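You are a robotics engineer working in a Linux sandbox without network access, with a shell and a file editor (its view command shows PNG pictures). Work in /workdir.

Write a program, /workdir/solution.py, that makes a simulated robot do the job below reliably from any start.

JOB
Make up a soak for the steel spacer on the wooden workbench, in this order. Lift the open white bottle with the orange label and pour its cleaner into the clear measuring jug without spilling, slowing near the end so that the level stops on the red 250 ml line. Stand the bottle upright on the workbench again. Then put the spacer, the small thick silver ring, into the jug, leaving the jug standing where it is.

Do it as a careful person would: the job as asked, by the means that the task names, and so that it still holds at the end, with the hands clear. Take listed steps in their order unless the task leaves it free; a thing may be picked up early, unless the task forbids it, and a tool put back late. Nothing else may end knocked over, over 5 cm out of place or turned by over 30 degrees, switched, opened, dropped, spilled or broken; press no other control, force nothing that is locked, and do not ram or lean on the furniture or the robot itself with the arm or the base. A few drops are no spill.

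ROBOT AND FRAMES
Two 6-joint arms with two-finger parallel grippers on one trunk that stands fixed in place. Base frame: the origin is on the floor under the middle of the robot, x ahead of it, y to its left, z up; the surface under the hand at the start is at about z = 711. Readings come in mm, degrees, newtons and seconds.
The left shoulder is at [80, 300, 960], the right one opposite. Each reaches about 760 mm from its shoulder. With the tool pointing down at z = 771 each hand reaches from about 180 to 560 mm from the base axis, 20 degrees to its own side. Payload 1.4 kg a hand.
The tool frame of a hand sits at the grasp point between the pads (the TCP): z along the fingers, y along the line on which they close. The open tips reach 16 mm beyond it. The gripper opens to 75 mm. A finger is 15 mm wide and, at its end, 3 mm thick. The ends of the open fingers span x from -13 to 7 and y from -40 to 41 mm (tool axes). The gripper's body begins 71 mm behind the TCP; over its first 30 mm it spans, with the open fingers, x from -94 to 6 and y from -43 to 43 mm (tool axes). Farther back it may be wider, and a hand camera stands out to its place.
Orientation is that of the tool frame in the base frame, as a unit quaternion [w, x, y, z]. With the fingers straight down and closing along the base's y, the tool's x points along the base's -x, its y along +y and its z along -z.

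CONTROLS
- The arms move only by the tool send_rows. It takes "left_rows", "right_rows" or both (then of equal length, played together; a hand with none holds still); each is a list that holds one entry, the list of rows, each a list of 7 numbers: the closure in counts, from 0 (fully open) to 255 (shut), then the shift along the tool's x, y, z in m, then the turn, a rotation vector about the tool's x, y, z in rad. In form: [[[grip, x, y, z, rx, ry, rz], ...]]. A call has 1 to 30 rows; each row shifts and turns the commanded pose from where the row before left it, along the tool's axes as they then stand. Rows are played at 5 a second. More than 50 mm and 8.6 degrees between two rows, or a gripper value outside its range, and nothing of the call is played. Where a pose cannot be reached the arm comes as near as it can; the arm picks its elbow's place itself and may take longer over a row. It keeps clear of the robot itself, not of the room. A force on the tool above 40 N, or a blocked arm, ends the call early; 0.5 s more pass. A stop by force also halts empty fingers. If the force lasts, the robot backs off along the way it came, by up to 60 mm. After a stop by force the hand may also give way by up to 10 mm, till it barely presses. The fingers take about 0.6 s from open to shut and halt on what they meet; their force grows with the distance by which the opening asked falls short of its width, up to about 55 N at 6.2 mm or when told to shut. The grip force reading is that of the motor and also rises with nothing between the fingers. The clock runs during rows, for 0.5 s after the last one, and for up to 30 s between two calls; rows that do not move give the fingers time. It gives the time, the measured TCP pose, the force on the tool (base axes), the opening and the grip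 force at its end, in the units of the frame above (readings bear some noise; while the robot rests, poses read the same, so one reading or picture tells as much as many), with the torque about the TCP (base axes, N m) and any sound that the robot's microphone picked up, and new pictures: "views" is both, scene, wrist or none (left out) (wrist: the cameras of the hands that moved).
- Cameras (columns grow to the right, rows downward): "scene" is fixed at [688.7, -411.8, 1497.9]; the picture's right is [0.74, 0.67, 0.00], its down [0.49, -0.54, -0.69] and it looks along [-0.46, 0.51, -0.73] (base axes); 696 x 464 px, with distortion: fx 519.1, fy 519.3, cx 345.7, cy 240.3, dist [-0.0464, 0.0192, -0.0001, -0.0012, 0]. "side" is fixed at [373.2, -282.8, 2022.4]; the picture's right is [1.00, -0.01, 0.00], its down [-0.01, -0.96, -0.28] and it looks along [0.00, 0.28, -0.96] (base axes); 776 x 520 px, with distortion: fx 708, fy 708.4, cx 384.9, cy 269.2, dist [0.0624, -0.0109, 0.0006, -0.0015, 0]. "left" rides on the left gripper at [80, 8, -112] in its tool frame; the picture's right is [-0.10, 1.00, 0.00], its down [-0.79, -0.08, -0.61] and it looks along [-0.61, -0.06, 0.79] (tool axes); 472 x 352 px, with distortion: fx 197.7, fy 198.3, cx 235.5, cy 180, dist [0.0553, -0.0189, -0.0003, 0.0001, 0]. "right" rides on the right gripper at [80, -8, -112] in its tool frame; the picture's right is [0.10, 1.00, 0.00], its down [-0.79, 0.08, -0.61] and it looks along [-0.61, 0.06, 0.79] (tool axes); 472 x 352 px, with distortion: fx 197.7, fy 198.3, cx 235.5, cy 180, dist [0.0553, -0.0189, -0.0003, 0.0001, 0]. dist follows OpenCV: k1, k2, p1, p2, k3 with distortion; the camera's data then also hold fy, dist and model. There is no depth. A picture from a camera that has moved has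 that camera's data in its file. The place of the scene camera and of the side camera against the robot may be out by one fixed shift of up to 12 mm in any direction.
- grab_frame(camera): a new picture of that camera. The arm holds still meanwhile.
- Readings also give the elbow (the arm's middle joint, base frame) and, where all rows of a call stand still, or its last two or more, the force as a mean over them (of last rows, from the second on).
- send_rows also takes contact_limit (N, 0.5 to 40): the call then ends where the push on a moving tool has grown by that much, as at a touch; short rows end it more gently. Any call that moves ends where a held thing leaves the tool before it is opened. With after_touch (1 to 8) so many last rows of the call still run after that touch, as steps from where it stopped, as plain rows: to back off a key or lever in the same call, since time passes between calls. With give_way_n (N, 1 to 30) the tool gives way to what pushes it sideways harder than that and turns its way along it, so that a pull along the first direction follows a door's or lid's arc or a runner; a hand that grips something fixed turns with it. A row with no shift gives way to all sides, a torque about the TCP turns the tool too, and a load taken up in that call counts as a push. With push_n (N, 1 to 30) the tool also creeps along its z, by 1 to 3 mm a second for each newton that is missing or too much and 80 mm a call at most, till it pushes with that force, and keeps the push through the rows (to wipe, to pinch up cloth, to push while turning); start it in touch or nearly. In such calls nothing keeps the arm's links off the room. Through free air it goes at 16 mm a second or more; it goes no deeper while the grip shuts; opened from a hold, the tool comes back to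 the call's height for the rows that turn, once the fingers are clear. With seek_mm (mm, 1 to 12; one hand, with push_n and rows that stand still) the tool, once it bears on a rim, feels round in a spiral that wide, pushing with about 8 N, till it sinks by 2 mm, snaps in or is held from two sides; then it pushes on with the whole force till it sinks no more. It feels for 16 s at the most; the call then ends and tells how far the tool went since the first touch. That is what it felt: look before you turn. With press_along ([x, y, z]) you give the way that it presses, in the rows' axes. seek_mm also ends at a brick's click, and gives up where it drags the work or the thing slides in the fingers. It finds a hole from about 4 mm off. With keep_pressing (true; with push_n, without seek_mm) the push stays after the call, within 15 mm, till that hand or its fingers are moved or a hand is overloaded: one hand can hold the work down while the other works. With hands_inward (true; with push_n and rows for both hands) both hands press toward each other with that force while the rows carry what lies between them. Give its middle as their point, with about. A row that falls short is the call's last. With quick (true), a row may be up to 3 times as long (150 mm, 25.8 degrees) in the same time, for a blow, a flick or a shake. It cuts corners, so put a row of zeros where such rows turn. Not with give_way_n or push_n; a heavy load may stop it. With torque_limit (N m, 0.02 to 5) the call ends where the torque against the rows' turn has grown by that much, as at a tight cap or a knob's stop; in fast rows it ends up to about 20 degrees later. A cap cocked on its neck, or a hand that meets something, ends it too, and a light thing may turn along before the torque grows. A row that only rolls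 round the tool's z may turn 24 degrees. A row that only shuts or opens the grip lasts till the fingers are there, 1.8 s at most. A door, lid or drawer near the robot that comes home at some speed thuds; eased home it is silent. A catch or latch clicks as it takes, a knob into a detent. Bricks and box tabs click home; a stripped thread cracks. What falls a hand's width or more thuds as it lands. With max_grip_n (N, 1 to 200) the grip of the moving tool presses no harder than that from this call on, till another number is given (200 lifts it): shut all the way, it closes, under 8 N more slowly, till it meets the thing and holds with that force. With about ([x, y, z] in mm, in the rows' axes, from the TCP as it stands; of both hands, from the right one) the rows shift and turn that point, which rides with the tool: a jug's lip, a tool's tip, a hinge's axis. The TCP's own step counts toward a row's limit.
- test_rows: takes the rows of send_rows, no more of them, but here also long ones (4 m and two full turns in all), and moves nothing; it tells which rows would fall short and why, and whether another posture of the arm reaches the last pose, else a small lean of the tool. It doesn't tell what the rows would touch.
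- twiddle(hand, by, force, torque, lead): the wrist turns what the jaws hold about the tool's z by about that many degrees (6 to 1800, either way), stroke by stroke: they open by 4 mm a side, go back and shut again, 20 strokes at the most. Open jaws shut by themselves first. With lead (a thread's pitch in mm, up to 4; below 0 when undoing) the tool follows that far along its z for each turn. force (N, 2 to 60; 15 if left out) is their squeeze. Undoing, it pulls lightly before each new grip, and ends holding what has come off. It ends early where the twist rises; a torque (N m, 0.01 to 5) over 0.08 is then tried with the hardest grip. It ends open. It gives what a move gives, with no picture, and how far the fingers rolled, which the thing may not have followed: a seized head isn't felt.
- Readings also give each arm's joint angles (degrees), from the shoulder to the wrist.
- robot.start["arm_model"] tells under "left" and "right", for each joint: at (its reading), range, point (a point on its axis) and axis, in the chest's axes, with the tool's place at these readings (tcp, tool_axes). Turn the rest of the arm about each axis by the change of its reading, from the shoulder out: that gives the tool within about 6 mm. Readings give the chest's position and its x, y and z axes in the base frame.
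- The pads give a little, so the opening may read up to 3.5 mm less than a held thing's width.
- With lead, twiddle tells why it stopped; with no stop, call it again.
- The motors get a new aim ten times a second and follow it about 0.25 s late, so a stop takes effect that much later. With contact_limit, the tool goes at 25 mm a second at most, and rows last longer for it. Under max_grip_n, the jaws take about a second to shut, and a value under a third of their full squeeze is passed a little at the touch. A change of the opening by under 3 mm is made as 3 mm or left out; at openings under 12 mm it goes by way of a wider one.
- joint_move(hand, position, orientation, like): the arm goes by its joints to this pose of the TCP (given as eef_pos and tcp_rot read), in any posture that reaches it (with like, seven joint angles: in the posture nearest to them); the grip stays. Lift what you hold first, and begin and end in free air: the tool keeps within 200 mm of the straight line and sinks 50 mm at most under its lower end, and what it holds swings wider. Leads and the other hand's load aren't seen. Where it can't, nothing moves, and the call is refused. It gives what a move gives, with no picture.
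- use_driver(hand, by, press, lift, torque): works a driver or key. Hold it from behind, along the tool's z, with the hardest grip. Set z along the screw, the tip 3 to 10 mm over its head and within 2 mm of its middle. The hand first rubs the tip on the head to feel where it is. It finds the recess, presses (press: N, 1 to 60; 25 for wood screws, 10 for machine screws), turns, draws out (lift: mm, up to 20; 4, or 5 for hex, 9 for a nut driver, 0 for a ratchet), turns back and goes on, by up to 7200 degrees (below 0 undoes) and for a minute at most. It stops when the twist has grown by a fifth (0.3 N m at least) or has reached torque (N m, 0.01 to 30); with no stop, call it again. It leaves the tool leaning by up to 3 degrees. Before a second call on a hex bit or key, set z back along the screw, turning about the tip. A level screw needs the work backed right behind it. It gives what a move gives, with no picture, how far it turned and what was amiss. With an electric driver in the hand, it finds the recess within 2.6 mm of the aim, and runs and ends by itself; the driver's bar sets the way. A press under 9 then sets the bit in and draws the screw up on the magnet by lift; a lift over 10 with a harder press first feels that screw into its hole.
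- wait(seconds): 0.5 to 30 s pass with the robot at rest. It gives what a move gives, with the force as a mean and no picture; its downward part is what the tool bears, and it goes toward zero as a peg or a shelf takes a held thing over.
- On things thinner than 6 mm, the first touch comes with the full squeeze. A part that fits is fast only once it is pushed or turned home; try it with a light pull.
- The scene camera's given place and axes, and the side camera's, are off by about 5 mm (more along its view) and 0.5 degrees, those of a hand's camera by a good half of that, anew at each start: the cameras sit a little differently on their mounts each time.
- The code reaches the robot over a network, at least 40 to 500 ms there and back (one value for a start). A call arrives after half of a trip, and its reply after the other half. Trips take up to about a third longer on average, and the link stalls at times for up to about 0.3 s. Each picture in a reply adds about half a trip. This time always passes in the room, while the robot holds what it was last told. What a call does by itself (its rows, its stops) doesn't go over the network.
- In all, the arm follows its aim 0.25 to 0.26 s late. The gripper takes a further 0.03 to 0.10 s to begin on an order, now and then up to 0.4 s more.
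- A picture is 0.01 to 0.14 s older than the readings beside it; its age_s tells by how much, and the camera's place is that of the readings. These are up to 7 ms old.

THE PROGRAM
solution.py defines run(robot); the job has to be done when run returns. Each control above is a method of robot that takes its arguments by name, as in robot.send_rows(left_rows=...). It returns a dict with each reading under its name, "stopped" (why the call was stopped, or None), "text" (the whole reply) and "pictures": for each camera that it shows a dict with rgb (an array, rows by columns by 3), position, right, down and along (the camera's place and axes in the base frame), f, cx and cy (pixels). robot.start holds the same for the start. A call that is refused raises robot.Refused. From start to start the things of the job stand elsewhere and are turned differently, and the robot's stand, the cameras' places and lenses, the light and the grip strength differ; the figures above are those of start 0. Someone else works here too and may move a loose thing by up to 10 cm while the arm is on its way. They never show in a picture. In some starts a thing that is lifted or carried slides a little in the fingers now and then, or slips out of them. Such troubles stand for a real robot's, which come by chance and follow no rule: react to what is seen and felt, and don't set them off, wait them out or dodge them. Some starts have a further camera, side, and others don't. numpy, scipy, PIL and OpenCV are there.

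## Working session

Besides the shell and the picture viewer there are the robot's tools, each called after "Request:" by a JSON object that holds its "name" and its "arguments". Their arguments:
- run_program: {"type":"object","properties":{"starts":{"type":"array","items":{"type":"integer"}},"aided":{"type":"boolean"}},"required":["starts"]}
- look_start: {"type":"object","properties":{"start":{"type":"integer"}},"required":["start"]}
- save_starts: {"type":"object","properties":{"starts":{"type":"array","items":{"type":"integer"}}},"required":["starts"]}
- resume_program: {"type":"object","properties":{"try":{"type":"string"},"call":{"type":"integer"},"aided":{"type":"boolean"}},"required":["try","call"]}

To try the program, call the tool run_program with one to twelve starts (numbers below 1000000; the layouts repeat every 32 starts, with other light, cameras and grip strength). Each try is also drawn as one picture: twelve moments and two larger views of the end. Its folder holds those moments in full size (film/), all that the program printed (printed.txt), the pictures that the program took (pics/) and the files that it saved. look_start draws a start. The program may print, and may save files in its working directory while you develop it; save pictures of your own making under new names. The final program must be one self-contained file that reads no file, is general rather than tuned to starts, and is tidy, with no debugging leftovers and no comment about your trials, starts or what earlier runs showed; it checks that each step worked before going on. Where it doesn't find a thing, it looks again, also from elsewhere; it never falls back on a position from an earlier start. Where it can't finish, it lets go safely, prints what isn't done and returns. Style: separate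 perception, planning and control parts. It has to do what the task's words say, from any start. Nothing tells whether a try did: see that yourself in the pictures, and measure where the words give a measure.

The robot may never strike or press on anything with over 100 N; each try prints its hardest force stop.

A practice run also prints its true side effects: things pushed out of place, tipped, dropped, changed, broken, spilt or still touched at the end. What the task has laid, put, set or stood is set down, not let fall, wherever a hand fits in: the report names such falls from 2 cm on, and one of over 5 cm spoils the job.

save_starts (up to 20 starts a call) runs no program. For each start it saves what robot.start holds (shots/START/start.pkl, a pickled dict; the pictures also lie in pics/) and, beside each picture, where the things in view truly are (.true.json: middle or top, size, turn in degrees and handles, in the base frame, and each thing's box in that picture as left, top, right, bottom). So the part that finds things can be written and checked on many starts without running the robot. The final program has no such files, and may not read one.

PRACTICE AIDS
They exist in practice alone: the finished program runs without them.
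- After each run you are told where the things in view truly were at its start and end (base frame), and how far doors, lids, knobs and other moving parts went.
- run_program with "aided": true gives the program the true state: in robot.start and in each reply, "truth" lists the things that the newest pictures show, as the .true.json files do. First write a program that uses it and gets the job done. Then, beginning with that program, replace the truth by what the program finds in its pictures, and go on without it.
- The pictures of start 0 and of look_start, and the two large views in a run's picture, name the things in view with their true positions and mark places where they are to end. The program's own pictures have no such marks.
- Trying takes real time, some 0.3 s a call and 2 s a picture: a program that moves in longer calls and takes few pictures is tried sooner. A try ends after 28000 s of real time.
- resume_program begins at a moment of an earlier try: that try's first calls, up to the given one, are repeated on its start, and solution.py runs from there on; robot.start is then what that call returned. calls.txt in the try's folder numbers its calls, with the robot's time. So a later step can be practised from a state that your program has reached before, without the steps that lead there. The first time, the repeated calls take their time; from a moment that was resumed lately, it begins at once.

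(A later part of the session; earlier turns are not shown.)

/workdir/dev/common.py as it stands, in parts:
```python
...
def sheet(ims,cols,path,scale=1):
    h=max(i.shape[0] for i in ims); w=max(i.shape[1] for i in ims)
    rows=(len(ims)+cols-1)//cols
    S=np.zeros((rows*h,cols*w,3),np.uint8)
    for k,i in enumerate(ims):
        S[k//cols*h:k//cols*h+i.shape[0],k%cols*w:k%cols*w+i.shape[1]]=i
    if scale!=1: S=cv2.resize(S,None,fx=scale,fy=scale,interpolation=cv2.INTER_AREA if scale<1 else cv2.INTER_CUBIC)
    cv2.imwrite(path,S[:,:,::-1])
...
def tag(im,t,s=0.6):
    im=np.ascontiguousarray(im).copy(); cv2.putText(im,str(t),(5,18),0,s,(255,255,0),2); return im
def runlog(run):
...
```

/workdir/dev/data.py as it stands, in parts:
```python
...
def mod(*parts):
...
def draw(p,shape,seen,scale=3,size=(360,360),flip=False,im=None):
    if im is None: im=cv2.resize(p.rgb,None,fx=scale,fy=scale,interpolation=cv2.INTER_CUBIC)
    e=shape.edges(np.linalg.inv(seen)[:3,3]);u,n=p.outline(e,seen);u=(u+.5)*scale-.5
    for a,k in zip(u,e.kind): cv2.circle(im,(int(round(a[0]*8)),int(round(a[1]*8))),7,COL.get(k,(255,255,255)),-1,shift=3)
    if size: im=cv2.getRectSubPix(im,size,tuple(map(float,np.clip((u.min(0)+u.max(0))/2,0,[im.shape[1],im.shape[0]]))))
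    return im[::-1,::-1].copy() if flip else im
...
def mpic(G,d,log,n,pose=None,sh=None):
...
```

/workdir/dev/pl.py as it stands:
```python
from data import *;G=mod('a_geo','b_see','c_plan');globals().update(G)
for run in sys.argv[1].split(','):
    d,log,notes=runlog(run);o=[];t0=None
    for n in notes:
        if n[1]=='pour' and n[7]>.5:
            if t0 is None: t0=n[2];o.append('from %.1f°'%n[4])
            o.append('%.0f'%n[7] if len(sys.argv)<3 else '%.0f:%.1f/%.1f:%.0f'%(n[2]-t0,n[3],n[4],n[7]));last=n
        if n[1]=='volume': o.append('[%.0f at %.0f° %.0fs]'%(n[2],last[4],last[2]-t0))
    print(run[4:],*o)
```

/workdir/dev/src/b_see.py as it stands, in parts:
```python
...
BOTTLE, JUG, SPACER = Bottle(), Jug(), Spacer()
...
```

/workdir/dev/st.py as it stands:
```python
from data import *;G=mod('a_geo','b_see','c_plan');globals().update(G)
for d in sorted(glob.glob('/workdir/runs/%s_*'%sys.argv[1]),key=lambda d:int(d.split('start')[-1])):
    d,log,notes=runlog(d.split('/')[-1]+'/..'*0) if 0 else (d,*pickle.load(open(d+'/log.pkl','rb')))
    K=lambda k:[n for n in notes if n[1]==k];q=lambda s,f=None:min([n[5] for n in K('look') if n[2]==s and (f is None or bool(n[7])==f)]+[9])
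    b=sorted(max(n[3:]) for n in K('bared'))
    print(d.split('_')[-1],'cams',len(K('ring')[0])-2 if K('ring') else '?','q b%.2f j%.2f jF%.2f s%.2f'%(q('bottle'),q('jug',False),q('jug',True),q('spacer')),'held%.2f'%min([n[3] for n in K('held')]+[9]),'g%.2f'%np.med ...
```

```bash
cd /workdir/dev; cat src/c_plan.py src/d_arm.py
```

```text
# ======================================================================================
# Planning
# ======================================================================================

OPEN = 75.0
SAFE_HEIGHT = BENCH + 300
BODY_GRIP = tool_pose([-4, 0, 128], 0, 28)
NECK_HEIGHT = 228.0
SPACER_OPENING = 62.0


def hand_points(opening):
    """Points all over the hand, in the tool frame."""
    return np.concatenate([np.linspace(block[:, None], block[None], 5).reshape(-1, 3)
                           for block in Chain.hand_blocks(opening)])


def clearance(points, thing, radius, height):
    """How far points stay from an upright cylinder round a thing."""
    out = norm(points[:, :2] - thing[:2, 3], axis=1) - radius
    up = points[:, 2] - BENCH - height
    return float(np.where((out > 0) & (up > 0), np.hypot(out, up), np.maximum(out, up)).min())


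def jug_clearance(points, jug):
    """The clearance from the jug, where its handle counts for less since it is on one side only."""
    return min(clearance(points, jug, 62, JUG.TOP), 20 + 0.5 * clearance(points, jug, JUG.HANDLE_REACH, 135))


def reachable(chain, pose, leeway):
    """The tool pose, with its pitch changed within the leeway by as little as the joints ask."""
    changes = sorted(np.arange(-2 * int(leeway / 4), leeway / 8, 2.0), key=abs)
    poses = [pose @ turn(y=change) for change in changes]
    return next((pose for pose in poses if chain.margin(pose) >= 0), max(poses, key=chain.margin))


def look_pose(chain, index=0):
    """Poses high over the bench: the first is out of the fixed cameras' way, the others give new views."""
    x, y, azimuth = ((310, 420, 25), (340, 190, 45), (430, 330, 55), (330, 300, -10))[index]
    side = np.sign(chain.base[1])
    return reachable(chain, tool_pose([x, side * y, SAFE_HEIGHT + 10], -side * azimuth, 62), 100)


def body_approach():
    """The tool poses on the way to the bottle's flat sides, in the bottle's frame."""
    return [shift(-back, 0, up) @ BODY_GRIP for back, up in ((85, 140), (85, 35), (65, 10), (40, 0), (0, 0))]


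def plan_bottle_grip(chain, bottle, jug):
    """The bottle's pose with x heading away from the hand, and by how much it first has to be turned."""
    def facing(azimuth):
        return shift(*bottle[:3, 3]) @ turn(z=azimuth)

    def room(azimuth):
        poses = [facing(azimuth) @ pose for pose in body_approach()[1:] + [shift(z=70) @ BODY_GRIP]]
        gap = min(jug_clearance(apply(pose, hand_points(OPEN)), jug) for pose in poses[::2])
        return min(min(chain.margin(pose) for pose in poses), gap - 25, 25)

    azimuths = chain.radial(bottle[:3, 3]) + np.arange(15, 70, 4)
    rooms = [room(azimuth) for azimuth in azimuths]
    best = azimuths[np.argmax(np.convolve(rooms, [1, 2, 1], "same"))]
    as_it_stands = best + wrap(heading(bottle[:, 0]) - best, 180)
    will_do = as_it_stands > 5 and room(as_it_stands) >= min(4, max(rooms) - 7)
    return facing(as_it_stands), 0.0 if will_do else best - as_it_stands


def plan_neck_approach(chain, bottle, angle):
    """The tool poses on the way to a grip by which the bottle can be turned by this angle, in its frame."""
    neck = bottle[:3, 3] + [0, 0, NECK_HEIGHT]

    def room(azimuth, pitch):
        return min(chain.margin(tool_pose(neck + [0, 0, up], azimuth + a, pitch)) for a in (0, angle) for up in (0, 60))

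    options = [(chain.radial(neck) - angle / 2 + off, pitch) for pitch in (55, 48, 40) for off in (0, -10, 10)]
    grip = inv(bottle) @ tool_pose(neck, *max(options, key=lambda option: min(room(*option), 8)))
    return [shift(z=up) @ grip @ shift(z=-back) for back, up in ((70, 25), (35, 0), (0, 0))]


def plan_watch(chain, jug):
    """The tool poses on the way to where a hand camera sees the jug's side, in the jug's frame."""
    def poses(azimuth):
        return [turn(z=azimuth) @ tool_pose([-145, 0, up], 0, 28) for up in (225, 100)]

    def value(azimuth):
        return min(*(chain.margin(jug @ pose) for pose in poses(azimuth)), 8) - 0.1 * abs(azimuth + 75)

    return poses(max(range(-110, 11, 5), key=value))


def plan_stand(stand, jug):
    """Where to put the bottle down: where it stood, unless the jug has come too near."""
    away = (stand - jug)[:3, 3]
    return shift(*max(135 - norm(away), 0) * unit(away)) @ stand


class PourPath:
    """The bottle's poses from over its stand to over the jug, and as it tips there."""
    SKEW, AIM_TILT, MOST_TILT = 50.0, 42.0, 112.0
    LIP = shift(16.5 * np.cos(np.radians(SKEW)), 16.5 * np.sin(np.radians(SKEW)), BOTTLE.TOP)
    GAP, OVER_CLUTTER, OVER_JUG = 24.0, BENCH + 76, BENCH + JUG.TOP + 20

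    def __init__(self, chain, stand, jug):
        self.stand, self.jug = stand, jug
        self.points = np.r_[BOTTLE.hull(), apply(BODY_GRIP, hand_points(60))]

        def value(direction):
            self.direction = direction
            room = min(chain.margin(self.at(tilt) @ BODY_GRIP) for tilt in (10, 25, 42, 60, 80, 100, 112))
            return min(room, 20) - 0.1 * abs(direction - 105)

        self.direction = max(range(60, 151, 10), key=value)

    def at(self, tilt, lowest=OVER_CLUTTER):
        """The bottle's pose at a tilt: as low as its clearance from the jug and the things on the bench allows."""
        share = min(tilt / self.AIM_TILT, 1.0)
        first = self.jug[:3, 3] - (self.stand @ self.LIP)[:3, 3]
        bearing = self.direction + (1 - share) * wrap(heading(first) - self.direction)
        back = (1 - share) * norm(first[:2]) + share * np.interp(tilt, [self.AIM_TILT, 65], [22, 10])
        skew = share * self.SKEW + (1 - share) * wrap(self.direction - heading(self.stand[:, 0]))
        pose = (shift(*self.jug[:2, 3]) @ turn(z=bearing) @ shift(-back) @ turn(z=self.direction - bearing)
                @ turn(y=tilt) @ turn(z=-skew) @ inv(self.LIP))
        points = apply(pose, self.points)
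        out = norm(points[:, :2] - self.jug[:2, 3], axis=1)
        floor = BENCH + self.GAP + np.maximum(JUG.TOP - 3 * np.maximum(out - 80, 0), 133 - 3 * np.maximum(out - 110, 0))
        return shift(z=(np.maximum(floor, lowest) - points[:, 2]).max()) @ pose

    def between(self, start, end, lowest=OVER_CLUTTER):
        return [self.at(tilt, lowest) for tilt in np.linspace(start, end, 2 + int(abs(end - start) / 6))[1:]]


class Dosing:
    """Chooses tilt steps from the readings of the volume, so that the flow slows as the level nears the line.

    At each tilt, YIELDS tells the ml that one more degree lets out and HEADS by how much it raises the flow's root.
    """
    TARGET, SLACK = 250.0, 7.0
    FASTEST, SLOWEST, AFTERFLOW = 13.0, 2.5, 1.2
    TILTS = [45, 60, 70, 78, 85, 92, 100, 110]
    YIELDS = [3, 6, 11, 20, 30, 28, 18, 8]
    HEADS = [0.3, 0.5, 0.7, 0.9, 1.0, 1.0, 0.8, 0.6]

    def __init__(self):
        self.times, self.volumes = [], []
        self.highest = self.flowed_at = None

    def record(self, time, tilt, volume):
        self.times, self.volumes = self.times[-2:] + [time], self.volumes[-2:] + [volume]
        if self.highest is None:
            self.highest = volume
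        if volume > self.highest + 3:
            self.highest, self.flowed_at = volume, tilt

    def restart(self):
        self.times, self.volumes = [], []
        self.flowed_at += 1.0

    @property
    def flow(self):
        return max(np.polyfit(self.times, self.volumes, 1)[0], 0.0) if len(self.times) > 1 else 0.0

    @property
    def period(self):
        return float(np.clip(np.diff(self.times).mean(), 0.8, 2.5)) if len(self.times) > 1 else 1.0

    @property
    def enough(self):
        """Whether tipping back now leaves the level nearest to the line; a running pool reads a little high."""
        coming = self.flow * (self.AFTERFLOW + self.period / 2)
        return self.volumes[-1] + coming >= self.TARGET + (5 if self.flow > 1 else -5)

    def stalled(self, tilt):
        """Whether the stream has broken off and stays off: tipping on would let it loose in a gush."""
        return self.flowed_at is not None and tilt > self.flowed_at + 2.2

    def step(self, tilt):
        """Make up for what runs out, and bring the flow to what suits the rest."""
        flow, rest = self.flow, self.TARGET - self.volumes[-1] - self.period * self.flow
        wanted = np.clip(self.SLOWEST + rest / 7, self.SLOWEST, self.FASTEST)
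        upkeep = min(wanted, flow) * self.period / np.interp(tilt, self.TILTS, self.YIELDS)
        gain = 0.3 if self.flowed_at else 0.35
        change = gain * (np.sqrt(wanted) - np.sqrt(flow)) / np.interp(tilt, self.TILTS, self.HEADS)
        too_fast = flow > 2 * wanted + 3
        return float(np.clip(2 * change, -6, 0) if too_fast else np.clip(upkeep + change, 0, 3))


def plan_spacer_approach(chain, spacer, jug, bottle):
    """The tool poses on the way to a grip on the spacer that keeps the hand and the joints clear, in its frame."""
    points = hand_points(SPACER_OPENING)

    def pose(option):
        return tool_pose(spacer[:3, 3] + [0, 0, 20], chain.radial(spacer[:3, 3]) + option[0], option[1])

    def value(option):
        joints = min(chain.margin(shift(z=up) @ pose(option)) for up in (0, 110))
        room = min(jug_clearance(apply(pose(option), points), jug), clearance(apply(pose(option), points), bottle, 50, 250))
        return min(room, 40) + 3 * min(joints, 3) - 0.05 * abs(option[0]) - 0.2 * abs(option[1] - 70)

    grip = pose(max(((azimuth, pitch) for azimuth in range(-80, 81, 10) for pitch in (70, 62, 54, 46)), key=value))
    return [inv(spacer) @ shift(z=up) @ grip for up in (110, 55, 22, 0)]


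def plan_release(chain, jug):
    """The tool poses on the way into the jug, as deep as the hand stays off the rim, in the jug's frame."""
    def poses(pitch):
        facing = shift(*jug[:3, 3]) @ turn(z=chain.radial(jug[:3, 3]))
        return [facing @ tool_pose([4, 0, height], 0, pitch) for height in (214, 180, 115)]

    pitch = max((64, 60, 56, 52, 48), key=lambda pitch: min(*map(chain.margin, poses(pitch)), 5))
    return [inv(jug) @ pose for pose in poses(pitch)]

# ======================================================================================
# Control
# ======================================================================================

class Link:
    """The robot's controls, with the newest readings."""

    def __init__(self, robot):
        self.robot = robot
        self.readings = robot.start
        self.fixed_cameras = [name for name in ("side", "scene") if name in robot.start["pictures"]]

    def play(self, side, rows, **options):
        try:
            self.readings = self.robot.send_rows(**{side + "_rows": [rows]}, **options)
        except self.robot.Refused as refusal:
            raise Trouble(f"a move was refused ({refusal})")
        return self.readings["stopped"]

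    def wait(self, seconds):
        self.readings = self.robot.wait(seconds=seconds)

    def frame(self, camera):
        return self.robot.grab_frame(camera=camera)["pictures"][camera]


class Arm:
    """One arm. Its joints are springs with friction, so the command has to lead the wanted pose."""
    STIFFNESS = np.radians([80, 80, 80, 10, 10, 10])
    FRICTION = np.array([0.15, 0.5, 0.45, 0.3, 0.45, 0.4])
    TOLERANCE = np.array([0.1, 0.15, 0.15, 0.3, 0.3, 0.4])
    MOST_LEAD = np.array([1.5, 2.5, 2.5, 4.0, 4.0, 4.0])
    SHUT = 255

    def __init__(self, link, side):
        self.link, self.side, self.chain = link, side, Chain(side)
        self.goal = self.command = self.pose
        self.lead = np.zeros(6)
        self.weight, self.weight_at = 0.0, np.zeros(3)
        self.closure, self.way_out = 0, None

    @property
    def pose(self):
        w, x, y, z = self.link.readings[self.side + "_tcp_rot"]
        pose = shift(*self.link.readings[self.side + "_eef_pos"])
        pose[:3, :3] = Rotation.from_quat([x, y, z, w]).as_matrix()
        return pose

    @property
    def opening(self):
        return self.link.readings[self.side + "_grip_width"]

    def sag(self, q):
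        """Joint deflections under one newton of load."""
        point = apply(self.chain.frames(q)[-1], self.weight_at)
        return self.chain.weight_torques(q, point) / self.STIFFNESS

    def _command_for(self, goal, weight, lead):
        q = self.chain.joints(goal)
        if np.isnan(q[0]):
            raise Trouble("a pose is out of reach")
        return self.chain.frames(q + lead - weight * self.sag(q))[-1]

    def _play(self, commands, **options):
        for first in range(0, len(commands), 30):
            rows = []
            for command in commands[first:first + 30]:
                step = untwist(inv(self.command) @ command)
                rows.append([self.closure, *map(float, np.r_[step[:3] / 1000, np.radians(step[3:])])])
                self.command = command
            stopped = self.link.play(self.side, rows, **options)
            if stopped:
                self._start_afresh()
                raise Trouble(f"a move ended early ({stopped})")

    def _start_afresh(self):
        """After a stop, the command lies where it holds the arm as it now stands."""
        self.goal, self.lead = self.pose, np.zeros(6)
        self.weight = self.weight if self.opening > 10 else 0.0
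        self.command = self._command_for(self.goal, self.weight, self.lead)

    def move(self, *goals, speed=150.0, spin=30.0, weight=None, lead=None, **options):
        """Go straight through the goals; the borne weight and the lead change on the way."""
        path, change = [], 0 if weight is None else abs(weight - self.weight)
        for goal in goals:
            start = path[-1] if path else self.goal
            mm, degrees = distance(start, goal)
            count = int(np.ceil(5 * max(mm / speed, degrees / spin, 1e-3 + 0.25 * change)))
            path += [blend(start, goal, (i + 1) / count) for i in range(count)]
        weights = np.linspace(self.weight, self.weight if weight is None else weight, len(path) + 1)[1:]
        leads = np.linspace(self.lead, np.zeros(6) if lead is None else lead, len(path) + 1)[1:]
        commands = [self._command_for(*step) for step in zip(path, weights, leads)]
        self.goal, self.weight, self.lead = path[-1], weights[-1], leads[-1]
        self._play(commands, **options)

    def _lead_toward(self, goal):
        """The lead that takes each joint from where it rests to the goal."""
        now = self.chain.joints(self.pose)
        way = self.chain.joints(goal) - now
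        held = self.chain.joints(self.goal) + self.lead - now
        sign = np.sign(way)
        pulling = sign * np.maximum(sign * held, self.FRICTION)
        return np.nan_to_num(np.clip(np.where(abs(way) > self.TOLERANCE, pulling, held), -self.MOST_LEAD, self.MOST_LEAD))

    def place(self, goal, speed=60.0, spin=15.0, rounds=3, within=1.5):
        """Go to a pose and work off what friction leaves of the way."""
        for _ in range(rounds):
            self.move(goal, speed=speed, spin=spin, lead=self._lead_toward(goal))
            mm, degrees = distance(self.pose, goal)
            if mm < within and degrees < 0.6 * within:
                break

    def travel(self, goal, height=SAFE_HEIGHT):
        """Go up, across at a safe height and down to the goal."""
        def over(pose):
            return [reachable(self.chain, shift(z=up) @ pose, up) for up in np.arange(height - pose[2, 3], 10, -45.0)[::-1]]

        if max(distance(self.goal, goal)) > 1:
            self.move(*over(self.goal), *over(goal)[::-1], goal)

    def weigh(self):
        """Take the borne weight from how far the joints sag."""
        q = self.chain.joints(self.goal)
        sag = self.sag(q) / self.FRICTION
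        left = np.nan_to_num(self.chain.joints(self.pose) - q - self.lead) / self.FRICTION
        self.move(self.goal, weight=float(np.clip(self.weight + sag @ left / (sag @ sag), 0, 12)))

    def touch_down(self, most):
        """Sink in small steps until the bench bears what the hand holds."""
        for _ in range(int(most / 6)):
            height = self.pose[2, 3]
            self.move(shift(z=-6) @ self.goal, speed=20, lead=self.lead)
            note("down", height, self.pose[2, 3])
            if height - self.pose[2, 3] < 2.5:
                return
        raise Trouble("the bench was not met")

    def relax(self):
        """Take the strain out of the joints, so that nothing springs when the fingers open."""
        self.move(self.pose, weight=0.0, speed=30, spin=10)

    def grip(self, closure, force=200):
        self.closure = closure
        self._play([self.command] * 4, max_grip_n=force)

    def holds(self, widths):
        return self.closure == self.SHUT and widths[0] < self.opening < widths[1]

    def withdraw(self, play=16):
        """Open by so many mm, leave by the way that the hand came and go up to the look pose."""
        if self.closure == self.SHUT:
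            self.relax()
            self.grip(self.closure_for(self.opening + play))
        if self.way_out is not None:
            way_out, self.way_out = self.way_out, None
            self.place(self.goal @ way_out, speed=80, rounds=1)
        self.closure = 0
        self.travel(look_pose(self.chain))

    def closure_for(self, opening):
        return int(self.SHUT * max(1 - opening / OPEN, 0))
```

```bash
cd /workdir/dev; cat src/e_job.py shim.py build.sh
```

```text
class Eyes:
    """Takes pictures with the robot's own parts masked, and finds things in them."""

    def __init__(self, link, arms):
        self.link, self.arms = link, arms
        self.first = {arm.side: (link.readings["pictures"][arm.side], arm.pose) for arm in arms}
        self.mounts = {camera: np.eye(4) for camera in ["left", "right"] + link.fixed_cameras}
        self.last_seen = {}

    def calibrate_hands(self):
        for arm in self.arms:
            frames, tools = zip(self.first[arm.side], (self.link.frame(arm.side), arm.pose))
            self.mounts[arm.side] = calibrate_mount([Picture(frame, False) for frame in frames], tools, arm.opening)

    def align_fixed(self, pictures, things):
        """Shift the fixed cameras so that they agree on where these things stand."""
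        for camera, picture in zip(self.link.fixed_cameras, pictures):
            fits = [refine_on_bench(picture, shape, pose) for shape, pose in things]
            weights = np.array([quality for _, quality in fits]) ** 2
            offset = weights @ [(pose - seen)[:3, 3] for (_, pose), (seen, _) in zip(things, fits)] / (weights.sum() + 0.02)
            self.mounts[camera] = self.mounts[camera] @ shift(*offset @ picture.pose[:3, :3])

    def picture(self, camera):
        picture = Picture(self.link.frame(camera), camera in self.link.fixed_cameras)
        picture.pose = picture.pose @ self.mounts[camera]
        for arm in self.arms:
            own = [apply(arm.pose, block) for block in Fingers(arm.opening).blocks()]
            for block in own if arm.side == camera else arm.chain.blocks(arm.pose, arm.opening):
                picture.hide(block)
        return picture

    def overview(self):
        return [self.picture(camera) for camera in self.link.fixed_cameras]

    def find(self, shape, pictures, free_arms):
        """A thing's pose on the bench; where it does not stand out, the free hands look too, from pose to pose."""
        overview, pictures, maps = pictures, list(pictures), []
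        for index in range(5):
            maps += [BenchSearch.scores(picture, shape) for picture in pictures[len(maps):]]
            pose, sure = BenchSearch.best(pictures, shape, maps)
            if sure or index == 4:
                break
            for arm in free_arms:
                arm.travel(look_pose(arm.chain, index))
                pictures.append(self.picture(arm.side))
                arm.travel(look_pose(arm.chain))
        note("find", shape.NAME, pose, sure, index)
        if pose is None:
            raise Trouble(f"the {shape.NAME} is nowhere to be seen")
        self.last_seen[shape.NAME] = overview, apply(pose, shape.hull(30 if shape.NAME == JUG.NAME else None))
        return pose

    def confirm(self, shape):
        """See that a thing still stands where it was last found; gives the new pictures."""
        earlier, points = self.last_seen[shape.NAME]
        pictures = self.overview()
        shares = [bared(before, after, points) for before, after in zip(earlier, pictures)]
        note("bared", shape.NAME, *shares)
        if max(shares) > 0.07:
            raise Trouble(f"the {shape.NAME} was moved")
        return pictures

    def close_look(self, arm, shape, guess, mm=4, degrees=1.5):
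        """A thing's pose as the arm's readings place it."""
        picture = self.picture(arm.side)
        pose, quality = locate(picture, shape, guess, mm, degrees)
        note("look", shape.NAME, picture.pose, pose, quality, guess, getattr(shape, "pool", None) and shape.pool.level)
        if quality < shape.LEAST_MATCH or tilt_of(pose) > 11:
            raise Trouble(f"the {shape.NAME} is not where it was")
        return pose


class HeldBottle:
    """The bottle in a hand, steered by its pose as the fixed cameras see it."""
    WIDTHS = 54.0, 66.0

    def __init__(self, arm, eyes, stand, as_read):
        self.arm, self.eyes, self.stand = arm, eyes, stand
        self.in_hand = inv(arm.pose) @ as_read
        self.misreading = self.upright_misreading = as_read @ inv(stand)
        self.path, self.tilt = None, 0.0
        arm.weight_at = apply(self.in_hand, np.array([0, 0, 75.0]))

    @property
    def pose(self):
        return inv(self.misreading) @ self.arm.pose @ self.in_hand

    def tool_for(self, pose):
        return self.misreading @ pose @ inv(self.in_hand)

    def move(self, *poses, **options):
        self.arm.move(*map(self.tool_for, poses), **options)

    def observe(self):
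        pictures = self.eyes.overview()
        pose, quality = locate_held(pictures, self.pose)
        note("held", pose, quality, self.pose, [p.pose for p in pictures])
        if quality > 0.25:
            self.misreading = self.arm.pose @ self.in_hand @ inv(pose)

    def bring_to(self, goal):
        """Go to a pose and see that the bottle is truly there."""
        for _ in range(3):
            self.observe()
            miss = norm((self.pose @ PourPath.LIP - goal @ PourPath.LIP)[:3, 3])
            self.arm.place(self.tool_for(goal), rounds=2, within=3)
            if miss < 10:
                break

    def lift(self, path):
        if self.path is None:
            self.move(shift(z=12) @ self.stand, weight=6.0, speed=15)
        self.move(path.at(0), speed=60)
        self.path, self.stand = path, path.stand
        self.arm.weigh()

    def tip(self, tilt, lowest=PourPath.OVER_CLUTTER, **options):
        try:
            self.move(*self.path.between(self.tilt, tilt, lowest), **options)
            self.tilt = tilt
        except Trouble:
            self.tilt = tilt_of(self.pose)
            raise

    def right_itself(self, lowest):
        """Go back along the path until the bottle hangs upright over its stand."""
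        if self.tilt > PourPath.AIM_TILT:
            self.tip(max(self.tilt - 14, PourPath.AIM_TILT), lowest, spin=25)
        self.tip(0.0, lowest, speed=70, spin=15)
        self.misreading = self.upright_misreading

    def put_down(self):
        if self.path:
            self.right_itself(PourPath.OVER_CLUTTER)
            self.arm.weigh()
            self.bring_to(shift(z=40) @ self.stand)
            self.move(shift(z=10) @ self.stand, speed=30)
            self.arm.touch_down(60)
        self.arm.withdraw()


class Job:
    """Does the next step that is due, and looks afresh whenever one goes wrong."""
    PATIENCE = 8
    NECK_WIDTHS, SPACER_WIDTHS = (29.0, 44.0), (26.0, 39.0)

    def __init__(self, robot):
        self.link = Link(robot)
        self.left, self.right = Arm(self.link, "left"), Arm(self.link, "right")
        self.eyes = Eyes(self.link, (self.left, self.right))
        self.jug_shape = JUG
        self.jug = self.bottle = self.held = self.spacer_rest = None
        self.due = ["pour the cleaner up to the 250 ml line", "stand the bottle on the bench", "put the spacer into the jug"]

    def run(self):
        steps, troubles = [self.get_ready, self.pour_cleaner, self.stand_bottle, self.add_spacer], 0
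        while steps and troubles < self.PATIENCE:
            try:
                steps[0]()
                steps.pop(0)
            except Trouble as trouble:
                troubles += 1
                note("trouble", str(trouble))
                print(f"Starting the step again: {trouble}.")
        if steps:
            self.give_up()
            print("Not done: " + "; ".join(self.due[-len(steps):]) + ".")

    def give_up(self):
        for action in (self.put_bottle_down, self.put_spacer_back, self.clear_hands):
            try:
                action()
            except Trouble as trouble:
                print(f"While letting go: {trouble}.")

    def clear_hands(self):
        """Take the hands that hold nothing out of the way; gives those."""
        if self.held and not self.right.holds(HeldBottle.WIDTHS):
            self.held = None
        busy = {self.right: self.held, self.left: self.left.holds(self.SPACER_WIDTHS)}
        free = [arm for arm in busy if not busy[arm]]
        for arm in free:
            arm.withdraw()
        return free

    def approach(self, arm, shape, pose, way, height=SAFE_HEIGHT):
        """Take the hand along poses in a thing's frame, with a look before each move; gives the thing's pose."""
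        arm.travel(reachable(arm.chain, pose @ way[0], 40), height)
        for index, target in enumerate(way[1:]):
            self.eyes.confirm(shape)
            pose = self.eyes.close_look(arm, shape, pose, *((12, 3) if index == 0 else ()))
            arm.place(pose @ target)
            arm.way_out = inv(target) @ way[1] if index else None
        self.eyes.confirm(shape)
        return pose

    def get_ready(self):
        self.clear_hands()
        self.eyes.calibrate_hands()

    # ---- the cleaner

    def take_bottle(self):
        for _ in range(3):
            free, pictures = self.clear_hands(), self.eyes.overview()
            self.jug = self.eyes.find(self.jug_shape, pictures, free)
            self.bottle = self.eyes.find(BOTTLE, pictures, free)
            self.eyes.align_fixed(pictures, [(self.jug_shape, self.jug), (BOTTLE, self.bottle)])
            stand, angle = plan_bottle_grip(self.right.chain, self.bottle, self.jug)
            note("plan", heading(stand[:, 0]), angle)
            if not angle:
                return self.grip_bottle(stand)
            self.turn_bottle(stand, angle)
        raise Trouble("the bottle does not turn its flat sides to the fingers")

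    def turn_bottle(self, stand, angle):
        """Turn the bottle on the bench by its neck, so that its flat sides suit the hand."""
        arm = self.right
        way = plan_neck_approach(arm.chain, stand, angle)
        bottle = self.approach(arm, BOTTLE, stand, way)
        arm.way_out = inv(way[-1]) @ way[0]
        arm.grip(arm.SHUT, force=25)
        note("neck", arm.opening)
        if not arm.holds(self.NECK_WIDTHS):
            raise Trouble("the fingers missed the bottle's neck")
        arm.move(*[bottle @ turn(z=a) @ way[-1] for a in np.linspace(0, angle, 7)[1:]], spin=20)

    def grip_bottle(self, stand):
        arm = self.right
        as_read = self.approach(arm, BOTTLE, stand, body_approach())
        arm.grip(arm.SHUT)
        note("body", arm.opening)
        if not arm.holds(HeldBottle.WIDTHS):
            raise Trouble("the fingers missed the bottle")
        self.held = HeldBottle(arm, self.eyes, stand, as_read)

    def watch_jug(self):
        """Rest the left hand where its camera sees the jug's side; gives a gauge for that view."""
        arm, shape = self.left, self.jug_shape
        self.jug = self.eyes.find(shape, self.eyes.overview(), [arm])
        over, beside = plan_watch(arm.chain, self.jug)
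        arm.travel(reachable(arm.chain, self.jug @ over, 40))
        self.eyes.confirm(shape)
        as_read = self.approach(arm, shape, self.jug, [beside, beside], height=BENCH)
        return Gauge(self.eyes.picture(arm.side), self.eyes.close_look(arm, shape, as_read), shape.pool)

    def pour_cleaner(self):
        if self.held and self.held.path and self.right.holds(HeldBottle.WIDTHS):
            self.held.right_itself(PourPath.OVER_JUG)
        self.clear_hands()
        if not self.held:
            self.take_bottle()
        held = self.held
        gauge = self.watch_jug()
        path = PourPath(self.right.chain, plan_stand(held.stand, self.jug), self.jug)
        held.lift(path)
        note("weight", self.right.weight)
        held.tip(path.AIM_TILT, speed=70, spin=12)
        self.right.weigh()
        held.bring_to(path.at(path.AIM_TILT))
        volume = self.fill(gauge)
        print(f"The jug holds {volume:.0f} ml.")
        if volume > Dosing.TARGET + 3 * Dosing.SLACK:
            print("Not done: the level did not stop on the line.")

    def fill(self, gauge):
        """Pour, tip back and read the calm level, until it stands on the line; gives the volume."""
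        held, dosing = self.held, Dosing()
        for _ in range(6):
            self.dose(gauge, dosing)
            beyond_flow = tilt_of(held.pose) - (dosing.flowed_at or 0)
            held.tip(held.tilt - 14, spin=25)
            self.link.wait(2.0)
            volume = np.median([self.read_level(gauge) for _ in range(3)])
            note("volume", volume)
            if volume > Dosing.TARGET - Dosing.SLACK:
                return volume
            if dosing.flowed_at is None:
                break
            held.tip(held.tilt + 14 - beyond_flow - 2.5, spin=8)
            dosing.restart()
        raise Trouble("the level stays under the line")

    def read_level(self, gauge):
        for _ in range(3):
            picture = self.eyes.picture(self.left.side)
            if gauge.jug_moved(picture):
                raise Trouble("the jug was moved")
            volume = gauge.read(picture)
            if volume is not None:
                self.jug_shape = Jug(gauge.pool)
                return volume
        raise Trouble("the level cannot be read")

    def dose(self, gauge, dosing):
        """Tip the bottle step by step until the jug is about to hold enough, or the stream stalls."""
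        arm, held = self.right, self.held
        aimed_at = held.tilt
        while held.tilt < PourPath.MOST_TILT:
            volume, tilt = self.read_level(gauge), tilt_of(held.pose)
            poured = volume - (dosing.volumes[-1] if dosing.volumes else volume)
            dosing.record(self.link.readings["clock"], tilt, volume)
            note("pour", self.link.readings["clock"], held.tilt, tilt, volume / 32, gauge.pool and gauge.pool.level, volume, dosing.flow)
            if dosing.enough or dosing.stalled(tilt):
                return
            if dosing.flowed_at is None and abs(poured) < 0.5 and held.tilt > aimed_at + 18:
                aimed_at = held.tilt
                held.bring_to(held.path.at(held.tilt))
            else:
                held.tip(held.tilt + dosing.step(held.tilt), spin=8, lead=arm.lead, weight=arm.weight - 0.0098 * poured)
        raise Trouble("the bottle gives no more")

    def put_bottle_down(self):
        if self.held and self.right.holds(HeldBottle.WIDTHS):
            self.held.put_down()
        self.held = None

    def stand_bottle(self):
        self.put_bottle_down()
        free = self.clear_hands()
        self.bottle = self.eyes.find(BOTTLE, self.eyes.overview(), free)

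    # ---- the spacer

    def take_spacer(self, pictures, free):
        arm = self.left
        spacer = self.eyes.find(SPACER, pictures, free)
        arm.closure = arm.closure_for(SPACER_OPENING)
        self.approach(arm, SPACER, spacer, plan_spacer_approach(arm.chain, spacer, self.jug, self.bottle))
        arm.grip(arm.SHUT)
        note("spacer", arm.opening)
        self.spacer_rest, arm.way_out = arm.goal, None
        arm.move(shift(z=50) @ arm.goal, speed=60)
        if not arm.holds(self.SPACER_WIDTHS):
            raise Trouble("the fingers missed the spacer")

    def put_spacer_back(self):
        if self.left.holds(self.SPACER_WIDTHS):
            self.left.travel(shift(z=20) @ self.spacer_rest)
            self.left.touch_down(50)
            self.left.grip(0)

    def spacer_is_in(self, pictures):
        note("ring", *[sunk_ring(picture, self.jug) for picture in pictures])
        return max(sunk_ring(picture, self.jug) for picture in pictures) > 0.1

    def add_spacer(self):
        arm = self.left
        free = self.clear_hands()
        arm.travel(look_pose(arm.chain))
        pictures = self.eyes.overview()
        self.jug = self.eyes.find(self.jug_shape, pictures, free)
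        if arm in free:
            if self.spacer_is_in(pictures):
                return
            self.take_spacer(pictures, free)
        self.approach(arm, self.jug_shape, self.jug, plan_release(arm.chain, self.jug), BENCH + 215)
        if not arm.holds(self.SPACER_WIDTHS):
            raise Trouble("the spacer left the fingers")
        arm.withdraw(play=7)
        if not self.spacer_is_in(self.eyes.confirm(self.jug_shape)):
            raise Trouble("the spacer does not show in the jug")


def run(robot):
    Job(robot).run()

# ---- dev shim ----
import pickle, traceback, time
np.set_printoptions(precision=1,suppress=True,linewidth=200)
class Rec:
    def __init__(s,r): s.r=r;s.start=r.start;s.Refused=r.Refused;s.log=[('start',{},s.strip(r.start))];s.truth={}; s.upd(r.start)
    def upd(s,rep):
        for t in rep.get('truth') or []: s.truth[t['name']]=t
    def strip(s,rep): return {k:v for k,v in rep.items() if k not in('pictures','arm_model')}
    def __getattr__(s,n):
        def f(**kw):
            rep=getattr(s.r,n)(**kw);s.log.append((n,kw,s.strip(rep)));s.upd(rep);return rep
        return f
REC=[None];NOTES=[]
def note(*a): NOTES.append((len(REC[0].log)-1,)+a)
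_run=run
def run(robot):
    r=REC[0]=Rec(robot)
    try: _run(r)
    except Exception: traceback.print_exc()
    pickle.dump((r.log,NOTES),open('log.pkl','wb'))
#!/bin/bash
cd /workdir/dev; cat src/a_geo.py src/b_see.py src/c_plan.py src/d_arm.py src/e_job.py shim.py > ../solution.py; python -c "import ast;ast.parse(open('../solution.py').read())"
```

```bash
cd /workdir/dev; python tl.py 017_start15 | head -80; cat vlook.py; cat common.py data.py; cat ../runs/017_start15/printed.txt
```

```text
== 017_start15
0 B[389,-263,835,115,0] J[456,-6,783,63,0] S[482,245,720,-75,0] | 6 find jug [445, -13, 0] 0 find bottle [385, -260, 113] 0 plan 113.6 -59.7 | 10 b q0.63 t1 [382,-266,707] | 15 b q0.61 t1 [384,-265,707] | 21 neck 36.4 | 22 B[393,-266,835,56,0] | 28 find jug [445, -14, 0] 0 find bottle [390, -262, 55] 0 plan 55.9 0.00 | 32 b q0.42 t4 [396,-251,735] | 37 b q0.49 t2 [389,-265,706] | 43 b q0.44 t2 [390,-264,706] | 48 b q0.36 t2 [390,-266,705] | 52 B[393,-264,835,54,0] body 59.0 | 54 find jug [445, -13, 0] 0 | 61 j q0.13 t1 [446,-21,706] trouble the jug is not where it was | 64 find jug [445, -14, 0] 0 | 71 j q0.21 t2 [447,-21,708] | 78 j q0.12 t3 [446,-23,719] trouble the jug is not where it was | 81 find jug [445, -14, 0] 0 | 88 j q0.12 t2 [448,-21,704] trouble the jug is not where it was | 91 find jug [445, -14, 0] 0 | 98 j q0.14 t2 [446,-21,707] trouble the jug is not where it was | 101 find jug [445, -14, 0] 0 | 108 j q0.12 t1 [446,-18,707] trouble the jug is not where it was | 111 find jug [446, -14, 0] 0 | 118 j q0.12 t1 [447,-21,705] trouble the jug is not where it was | 121 find jug [445, -14, 0] 0 | 128 j q0.13 t1 [447,-20,705] trouble the jug is not where it was | 131 find jug [445, -14, 0] 0 | 138 j q0.15 t1 [448,-23,703] | 145 j q0.13 t1 [448,-23,712] trouble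 the jug is not where it was | 
from data import *;G=mod('a_geo','b_see','c_plan');globals().update(G)
import sys
ims=[]
flt=sys.argv[2].split(',') if len(sys.argv)>2 else None
for run in sys.argv[1].split(','):
    d,log,notes=runlog(run)
    for n in notes:
        if n[1]=='look' and (not flt or n[2] in flt):
            data=getpic(d,n[0]);p=Picture(data,False);p.pose=n[3];sh=dict(bottle=BOTTLE,jug=JUG,spacer=SPACER)[n[2]]
            print(run,n[0],n[2],untwist(n[4]),'q %.2f'%n[5])
            ims.append(tag(draw(p,sh,inv(p.pose)@n[4],1.3,None,True),f'{n[0]} {n[5]:.2f}'))
        elif n[1] in('find',): print(run,n[0],n[1],n[2],untwist(n[3]),n[4:])
        elif n[1] not in('look','gauge','offset','held','pour'): print(run,n)
sheet(ims,4,'/workdir/v/a.png',0.75)
import pickle, json, glob, numpy as np, cv2
def load(s): return pickle.load(open(f'/workdir/shots/{s}/start.pkl','rb'))
def truth(s):
    T={}
    for f in sorted(glob.glob(f'/workdir/shots/{s}/pics/*.true.json')):
        for t in json.load(open(f))['things']:
            T.setdefault(t['name'],t)
    return T
def sheet(ims,cols,path,scale=1):
    h=max(i.shape[0] for i in ims); w=max(i.shape[1] for i in ims)
    rows=(len(ims)+cols-1)//cols
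    S=np.zeros((rows*h,cols*w,3),np.uint8)
    for k,i in enumerate(ims):
        S[k//cols*h:k//cols*h+i.shape[0],k%cols*w:k%cols*w+i.shape[1]]=i
    if scale!=1: S=cv2.resize(S,None,fx=scale,fy=scale,interpolation=cv2.INTER_AREA if scale<1 else cv2.INTER_CUBIC)
    cv2.imwrite(path,S[:,:,::-1])
def pics(run,cam):
    out=[]
    for f in sorted(glob.glob(f'/workdir/runs/{run}*/pics/*_{cam}.png')):
        d=json.load(open(f[:-4]+'.json')); d={k:(np.array(v) if isinstance(v,list) else v) for k,v in d.items()}
        d['rgb']=cv2.imread(f)[:,:,::-1].copy(); d['file']=f; d['n']=int(f.split('/')[-1].split('_')[0]); out.append(d)
    return out
def tag(im,t,s=0.6):
    im=np.ascontiguousarray(im).copy(); cv2.putText(im,str(t),(5,18),0,s,(255,255,0),2); return im
def runlog(run):
    d=(glob.glob(f'/workdir/runs/{run}')+glob.glob(f'/workdir/runs/{run}*'))[0];log,notes=pickle.load(open(d+'/log.pkl','rb'));return d,log,notes
def getpic(d,n,cam):
    f=f'{d}/pics/{n:03d}_{cam}.png'
    j=f[:-4]+'.json'
    import os
    if not os.path.exists(j): j=f'{d}/pics/000_{cam}.json'
    p=json.load(open(j)); p={k:(np.array(v) if isinstance(v,list) else v) for k,v in p.items()}
    p['rgb']=cv2.imread(f)[:,:,::-1].copy();return p
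def truth_at(log,n):
    T={}
    for l in log[:n+1]:
        for t in l[2].get('truth') or []: T[t['name']]=t
    return T
def reading_at(log,n):
    return [l[2] for l in log[:n+1] if 'left_eef_pos' in l[2]][-1]
def getpic(d,n,cam=None,log=None,_c={}):
    if d not in _c:
        log=pickle.load(open(d+'/log.pkl','rb'))[0]
        fs=[f for f in sorted(glob.glob(d+'/pics/*.png'),key=lambda f:int(f.split('/')[-1].split('_')[0])) if not f.split('/')[-1].startswith('000')]
        _c[d]=dict(zip([i for i,l in enumerate(log) if l[0]=='grab_frame'],fs))
    f=_c[d][n] if n else f'{d}/pics/000_{cam}.png'
    p=json.load(open(f[:-4]+'.json')); p={k:(np.array(v) if isinstance(v,list) else v) for k,v in p.items()}
    p['rgb']=cv2.imread(f)[:,:,::-1].copy();p['cam']=f.split('_')[-1][:-4];return p
from common import *
import sys
def mod(*parts):
    g={'note':lambda *a:None};exec(compile('\n'.join(open(f'/workdir/dev/src/{p}.py').read() for p in parts),'core','exec'),g);return g
np.set_printoptions(precision=1,suppress=True,linewidth=220)
def poses(T):
    from kin import mk,rz
    b=T['bath cleaner bottle'];j=T['measuring jug'];y=np.radians(j['yaw']);s=T['thick steel spacer']
    return dict(bottle=mk([*b['centre'][:2],711],rz(b['yaw'])),jug=mk([j['centre'][0]-15*np.cos(y),j['centre'][1]-15*np.sin(y),711],rz(j['yaw'])),spacer=mk([*s['centre'][:2],711],np.eye(3)))
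COL=dict(white=(0,255,0),label=(0,255,255),hole=(255,0,255),grey=(0,0,255),face=(0,255,0),shade=(0,255,255),glass=(0,255,0),dark=(0,255,0),pool=(255,255,0),waterline=(0,255,0),surface=(255,0,0))
def draw(p,shape,seen,scale=3,size=(360,360),flip=False,im=None):
    if im is None: im=cv2.resize(p.rgb,None,fx=scale,fy=scale,interpolation=cv2.INTER_CUBIC)
    e=shape.edges(np.linalg.inv(seen)[:3,3]);u,n=p.outline(e,seen);u=(u+.5)*scale-.5
    for a,k in zip(u,e.kind): cv2.circle(im,(int(round(a[0]*8)),int(round(a[1]*8))),7,COL.get(k,(255,255,255)),-1,shift=3)
    if size: im=cv2.getRectSubPix(im,size,tuple(map(float,np.clip((u.min(0)+u.max(0))/2,0,[im.shape[1],im.shape[0]]))))
    return im[::-1,::-1].copy() if flip else im
def masked(G,data,cam,reading,fix=None):
    from kin import pose
    p=G['Picture'](data,cam in('side','scene'))
    if fix is not None: p.pose=p.pose@fix
    for h in('left','right'):
        T=pose(reading,h);w=reading[h+'_grip_width']
        if h==cam:
            for b in G['Fingers'](w).blocks(): p.hide(G['apply'](T,b),3)
        else:
            for b in G['Chain'](h).blocks(T,w): p.hide(b)
    return p
def tcp(rd,side):
    from scipy.spatial.transform import Rotation
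    w,x,y,z=rd[side+'_tcp_rot'];T=np.eye(4);T[:3,3]=rd[side+'_eef_pos'];T[:3,:3]=Rotation.from_quat([x,y,z,w]).as_matrix();return T
def mpic(G,d,log,n,pose=None,sh=None):
    raw=getpic(d,n);cam=raw['cam']
    if sh is not None: raw['rgb']=np.roll(raw['rgb'],sh,(0,1))
    p=G['Picture'](raw,cam in('side','scene'));rd=reading_at(log,n);p.cam=cam
    if pose is not None: p.pose=pose
    for side in('left','right'):
        T=tcp(rd,side);o=rd[side+'_grip_width']
        for b in [G['apply'](T,b) for b in G['Fingers'](o).blocks()] if side==cam else G['Chain'](side).blocks(T,o): p.hide(b)
    return p
Starting the step again: the jug is not where it was.
Starting the step again: the jug is not where it was.
Starting the step again: the jug is not where it was.
Starting the step again: the jug is not where it was.
Starting the step again: the jug is not where it was.
Starting the step again: the jug is not where it was.
Starting the step again: the jug is not where it was.
Starting the step again: the jug is not where it was.
Not done: pour the cleaner up to the 250 ml line; stand the bottle on the bench; put the spacer into the jug.
```

```bash
cd /workdir/dev; cat > t26.py <<'E'
from data import *;G=mod('a_geo','b_see','c_plan');globals().update(G)
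ims=[]
for run in ['017_start15','017_start8']:
    d,log,notes=runlog(run)
    L=[n for n in notes if n[1]=='look' and n[2]=='jug'][:2]
    for n in L[:1]:
        p=mpic(G,d,log,n[0],n[3])
        ims.append(tag(cv2.resize(p.rgb,None,fx=1.7,fy=1.7),f'{run} {n[5]:.2f}'))
        ims.append(draw(p,JUG,inv(p.pose)@n[4],1.7,None))
sheet(ims,2,'/workdir/v/a.png')
E
python t26.py
```

```text
(no output)
```

View /workdir/v/a.png

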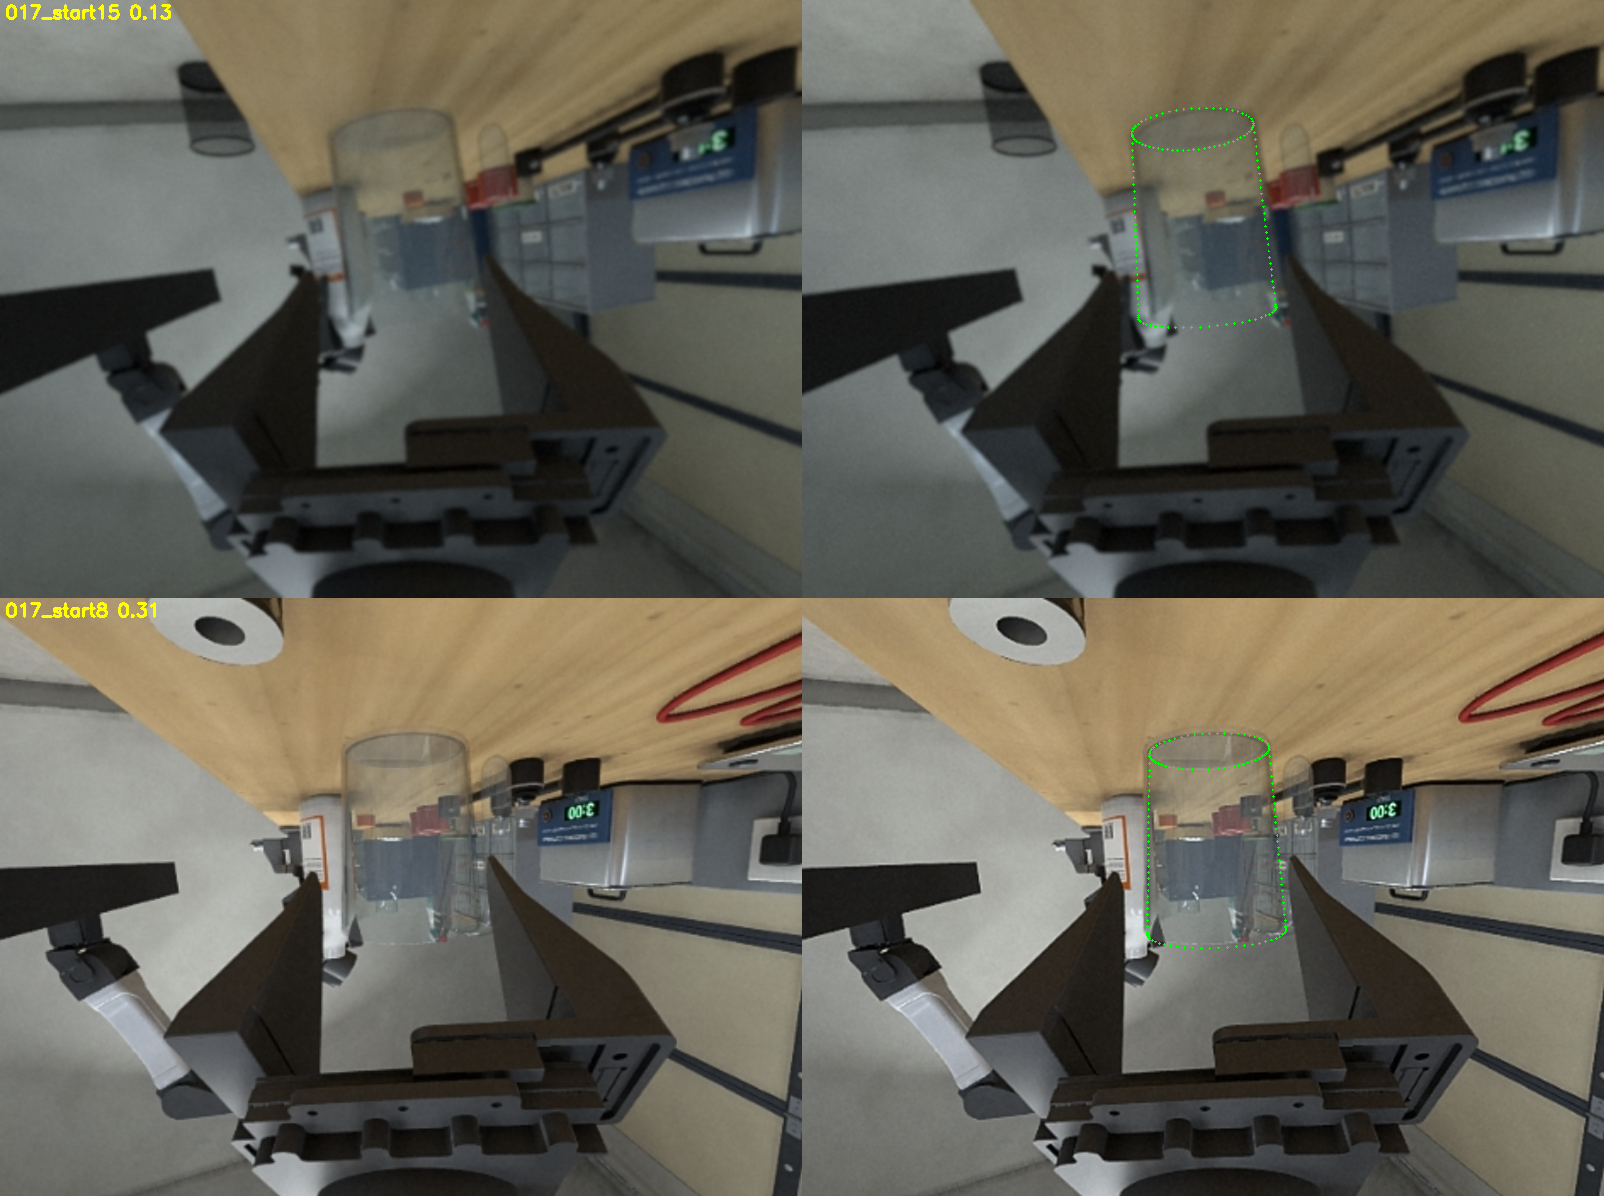

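```bash
cd /workdir/dev; python st.py 017; python pl.py 017_start4,017_start8,017_start9,017_start11,017_start12,017_start13,017_start14
```

```text
start4 cams 2 q b0.35 j0.31 jF0.26 s0.52 held0.56 g0.55 bared ['0.00', '0.03'] drift 2/0.97 unsure [] ring ['0.02', '0.44'] turns 0 t6
start8 cams 2 q b0.46 j0.31 jF0.32 s0.48 held0.37 g0.54 bared ['0.00', '0.00'] drift 3/0.95 unsure [] ring ['0.02', '0.40'] turns 1 t4
start9 cams 2 q b0.43 j0.32 jF0.41 s0.66 held0.33 g0.52 bared ['0.00', '0.00'] drift 2/0.95 unsure [('jug', 1)] ring ['0.05', '0.42'] turns 2 t8
start11 cams 2 q b0.39 j0.35 jF0.31 s0.55 held0.48 g0.56 bared ['0.00', '0.00'] drift 2/0.88 unsure [] ring ['0.04', '0.51'] turns 1 t4
start12 cams 2 q b0.24 j0.33 jF0.25 s0.59 held0.38 g0.57 bared ['0.00', '0.01'] drift 4/0.89 unsure [] ring ['0.03', '0.75'] turns 1 t3
start13 cams 2 q b0.36 j0.32 jF0.40 s0.60 held0.40 g0.62 bared ['0.00', '0.00'] drift 3/0.96 unsure [('jug', 1)] ring ['0.09', '0.45'] turns 1 t5
start14 cams 2 q b0.31 j0.35 jF0.26 s0.43 held0.46 g0.48 bared ['0.00', '0.04'] drift 3/0.90 unsure [] ring ['0.04', '0.65'] turns 1 t6
start15 cams ? q b0.36 j0.12 jF9.00 s9.00 held9.00 g0.00 bared ['0.00', '0.00'] drift 0/1.00 unsure [] ring [] turns 1 t4
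start4 from 86.4° 4 15 44 48 55 58 71 85 104 114 125 140 150 166 179 189 199 211 220 227 234 240 245 250 [250 at 92° 21s]
start8 from 80.5° 2 2 2 2 2 2 2 10 24 39 57 78 102 128 152 171 195 220 234 [239 at 94° 26s] 239 239 239 240 242 245 252 [252 at 93° 43s]
start9 from 86.7° 3 14 29 39 58 77 104 127 145 162 180 200 215 230 241 [242 at 93° 20s] 242 242 242 242 248 250 [247 at 92° 35s]
start11 from 84.4° 2 9 23 42 50 64 78 103 113 129 144 158 177 193 204 214 223 230 238 243 249 [250 at 91° 21s]
start12 from 88.4° 3 17 32 46 64 86 114 145 172 194 212 225 238 252 [256 at 95° 22s]
start13 from 87.7° 1 10 33 42 49 70 93 114 130 147 166 190 209 223 232 235 239 236 241 244 248 252 [251 at 94° 27s]
start14 from 81.0° 3 3 3 9 24 36 56 72 99 115 138 163 181 204 218 231 240 [242 at 89° 21s] 242 242 242 242 242 242 241 243 250 [251 at 89° 41s]
```

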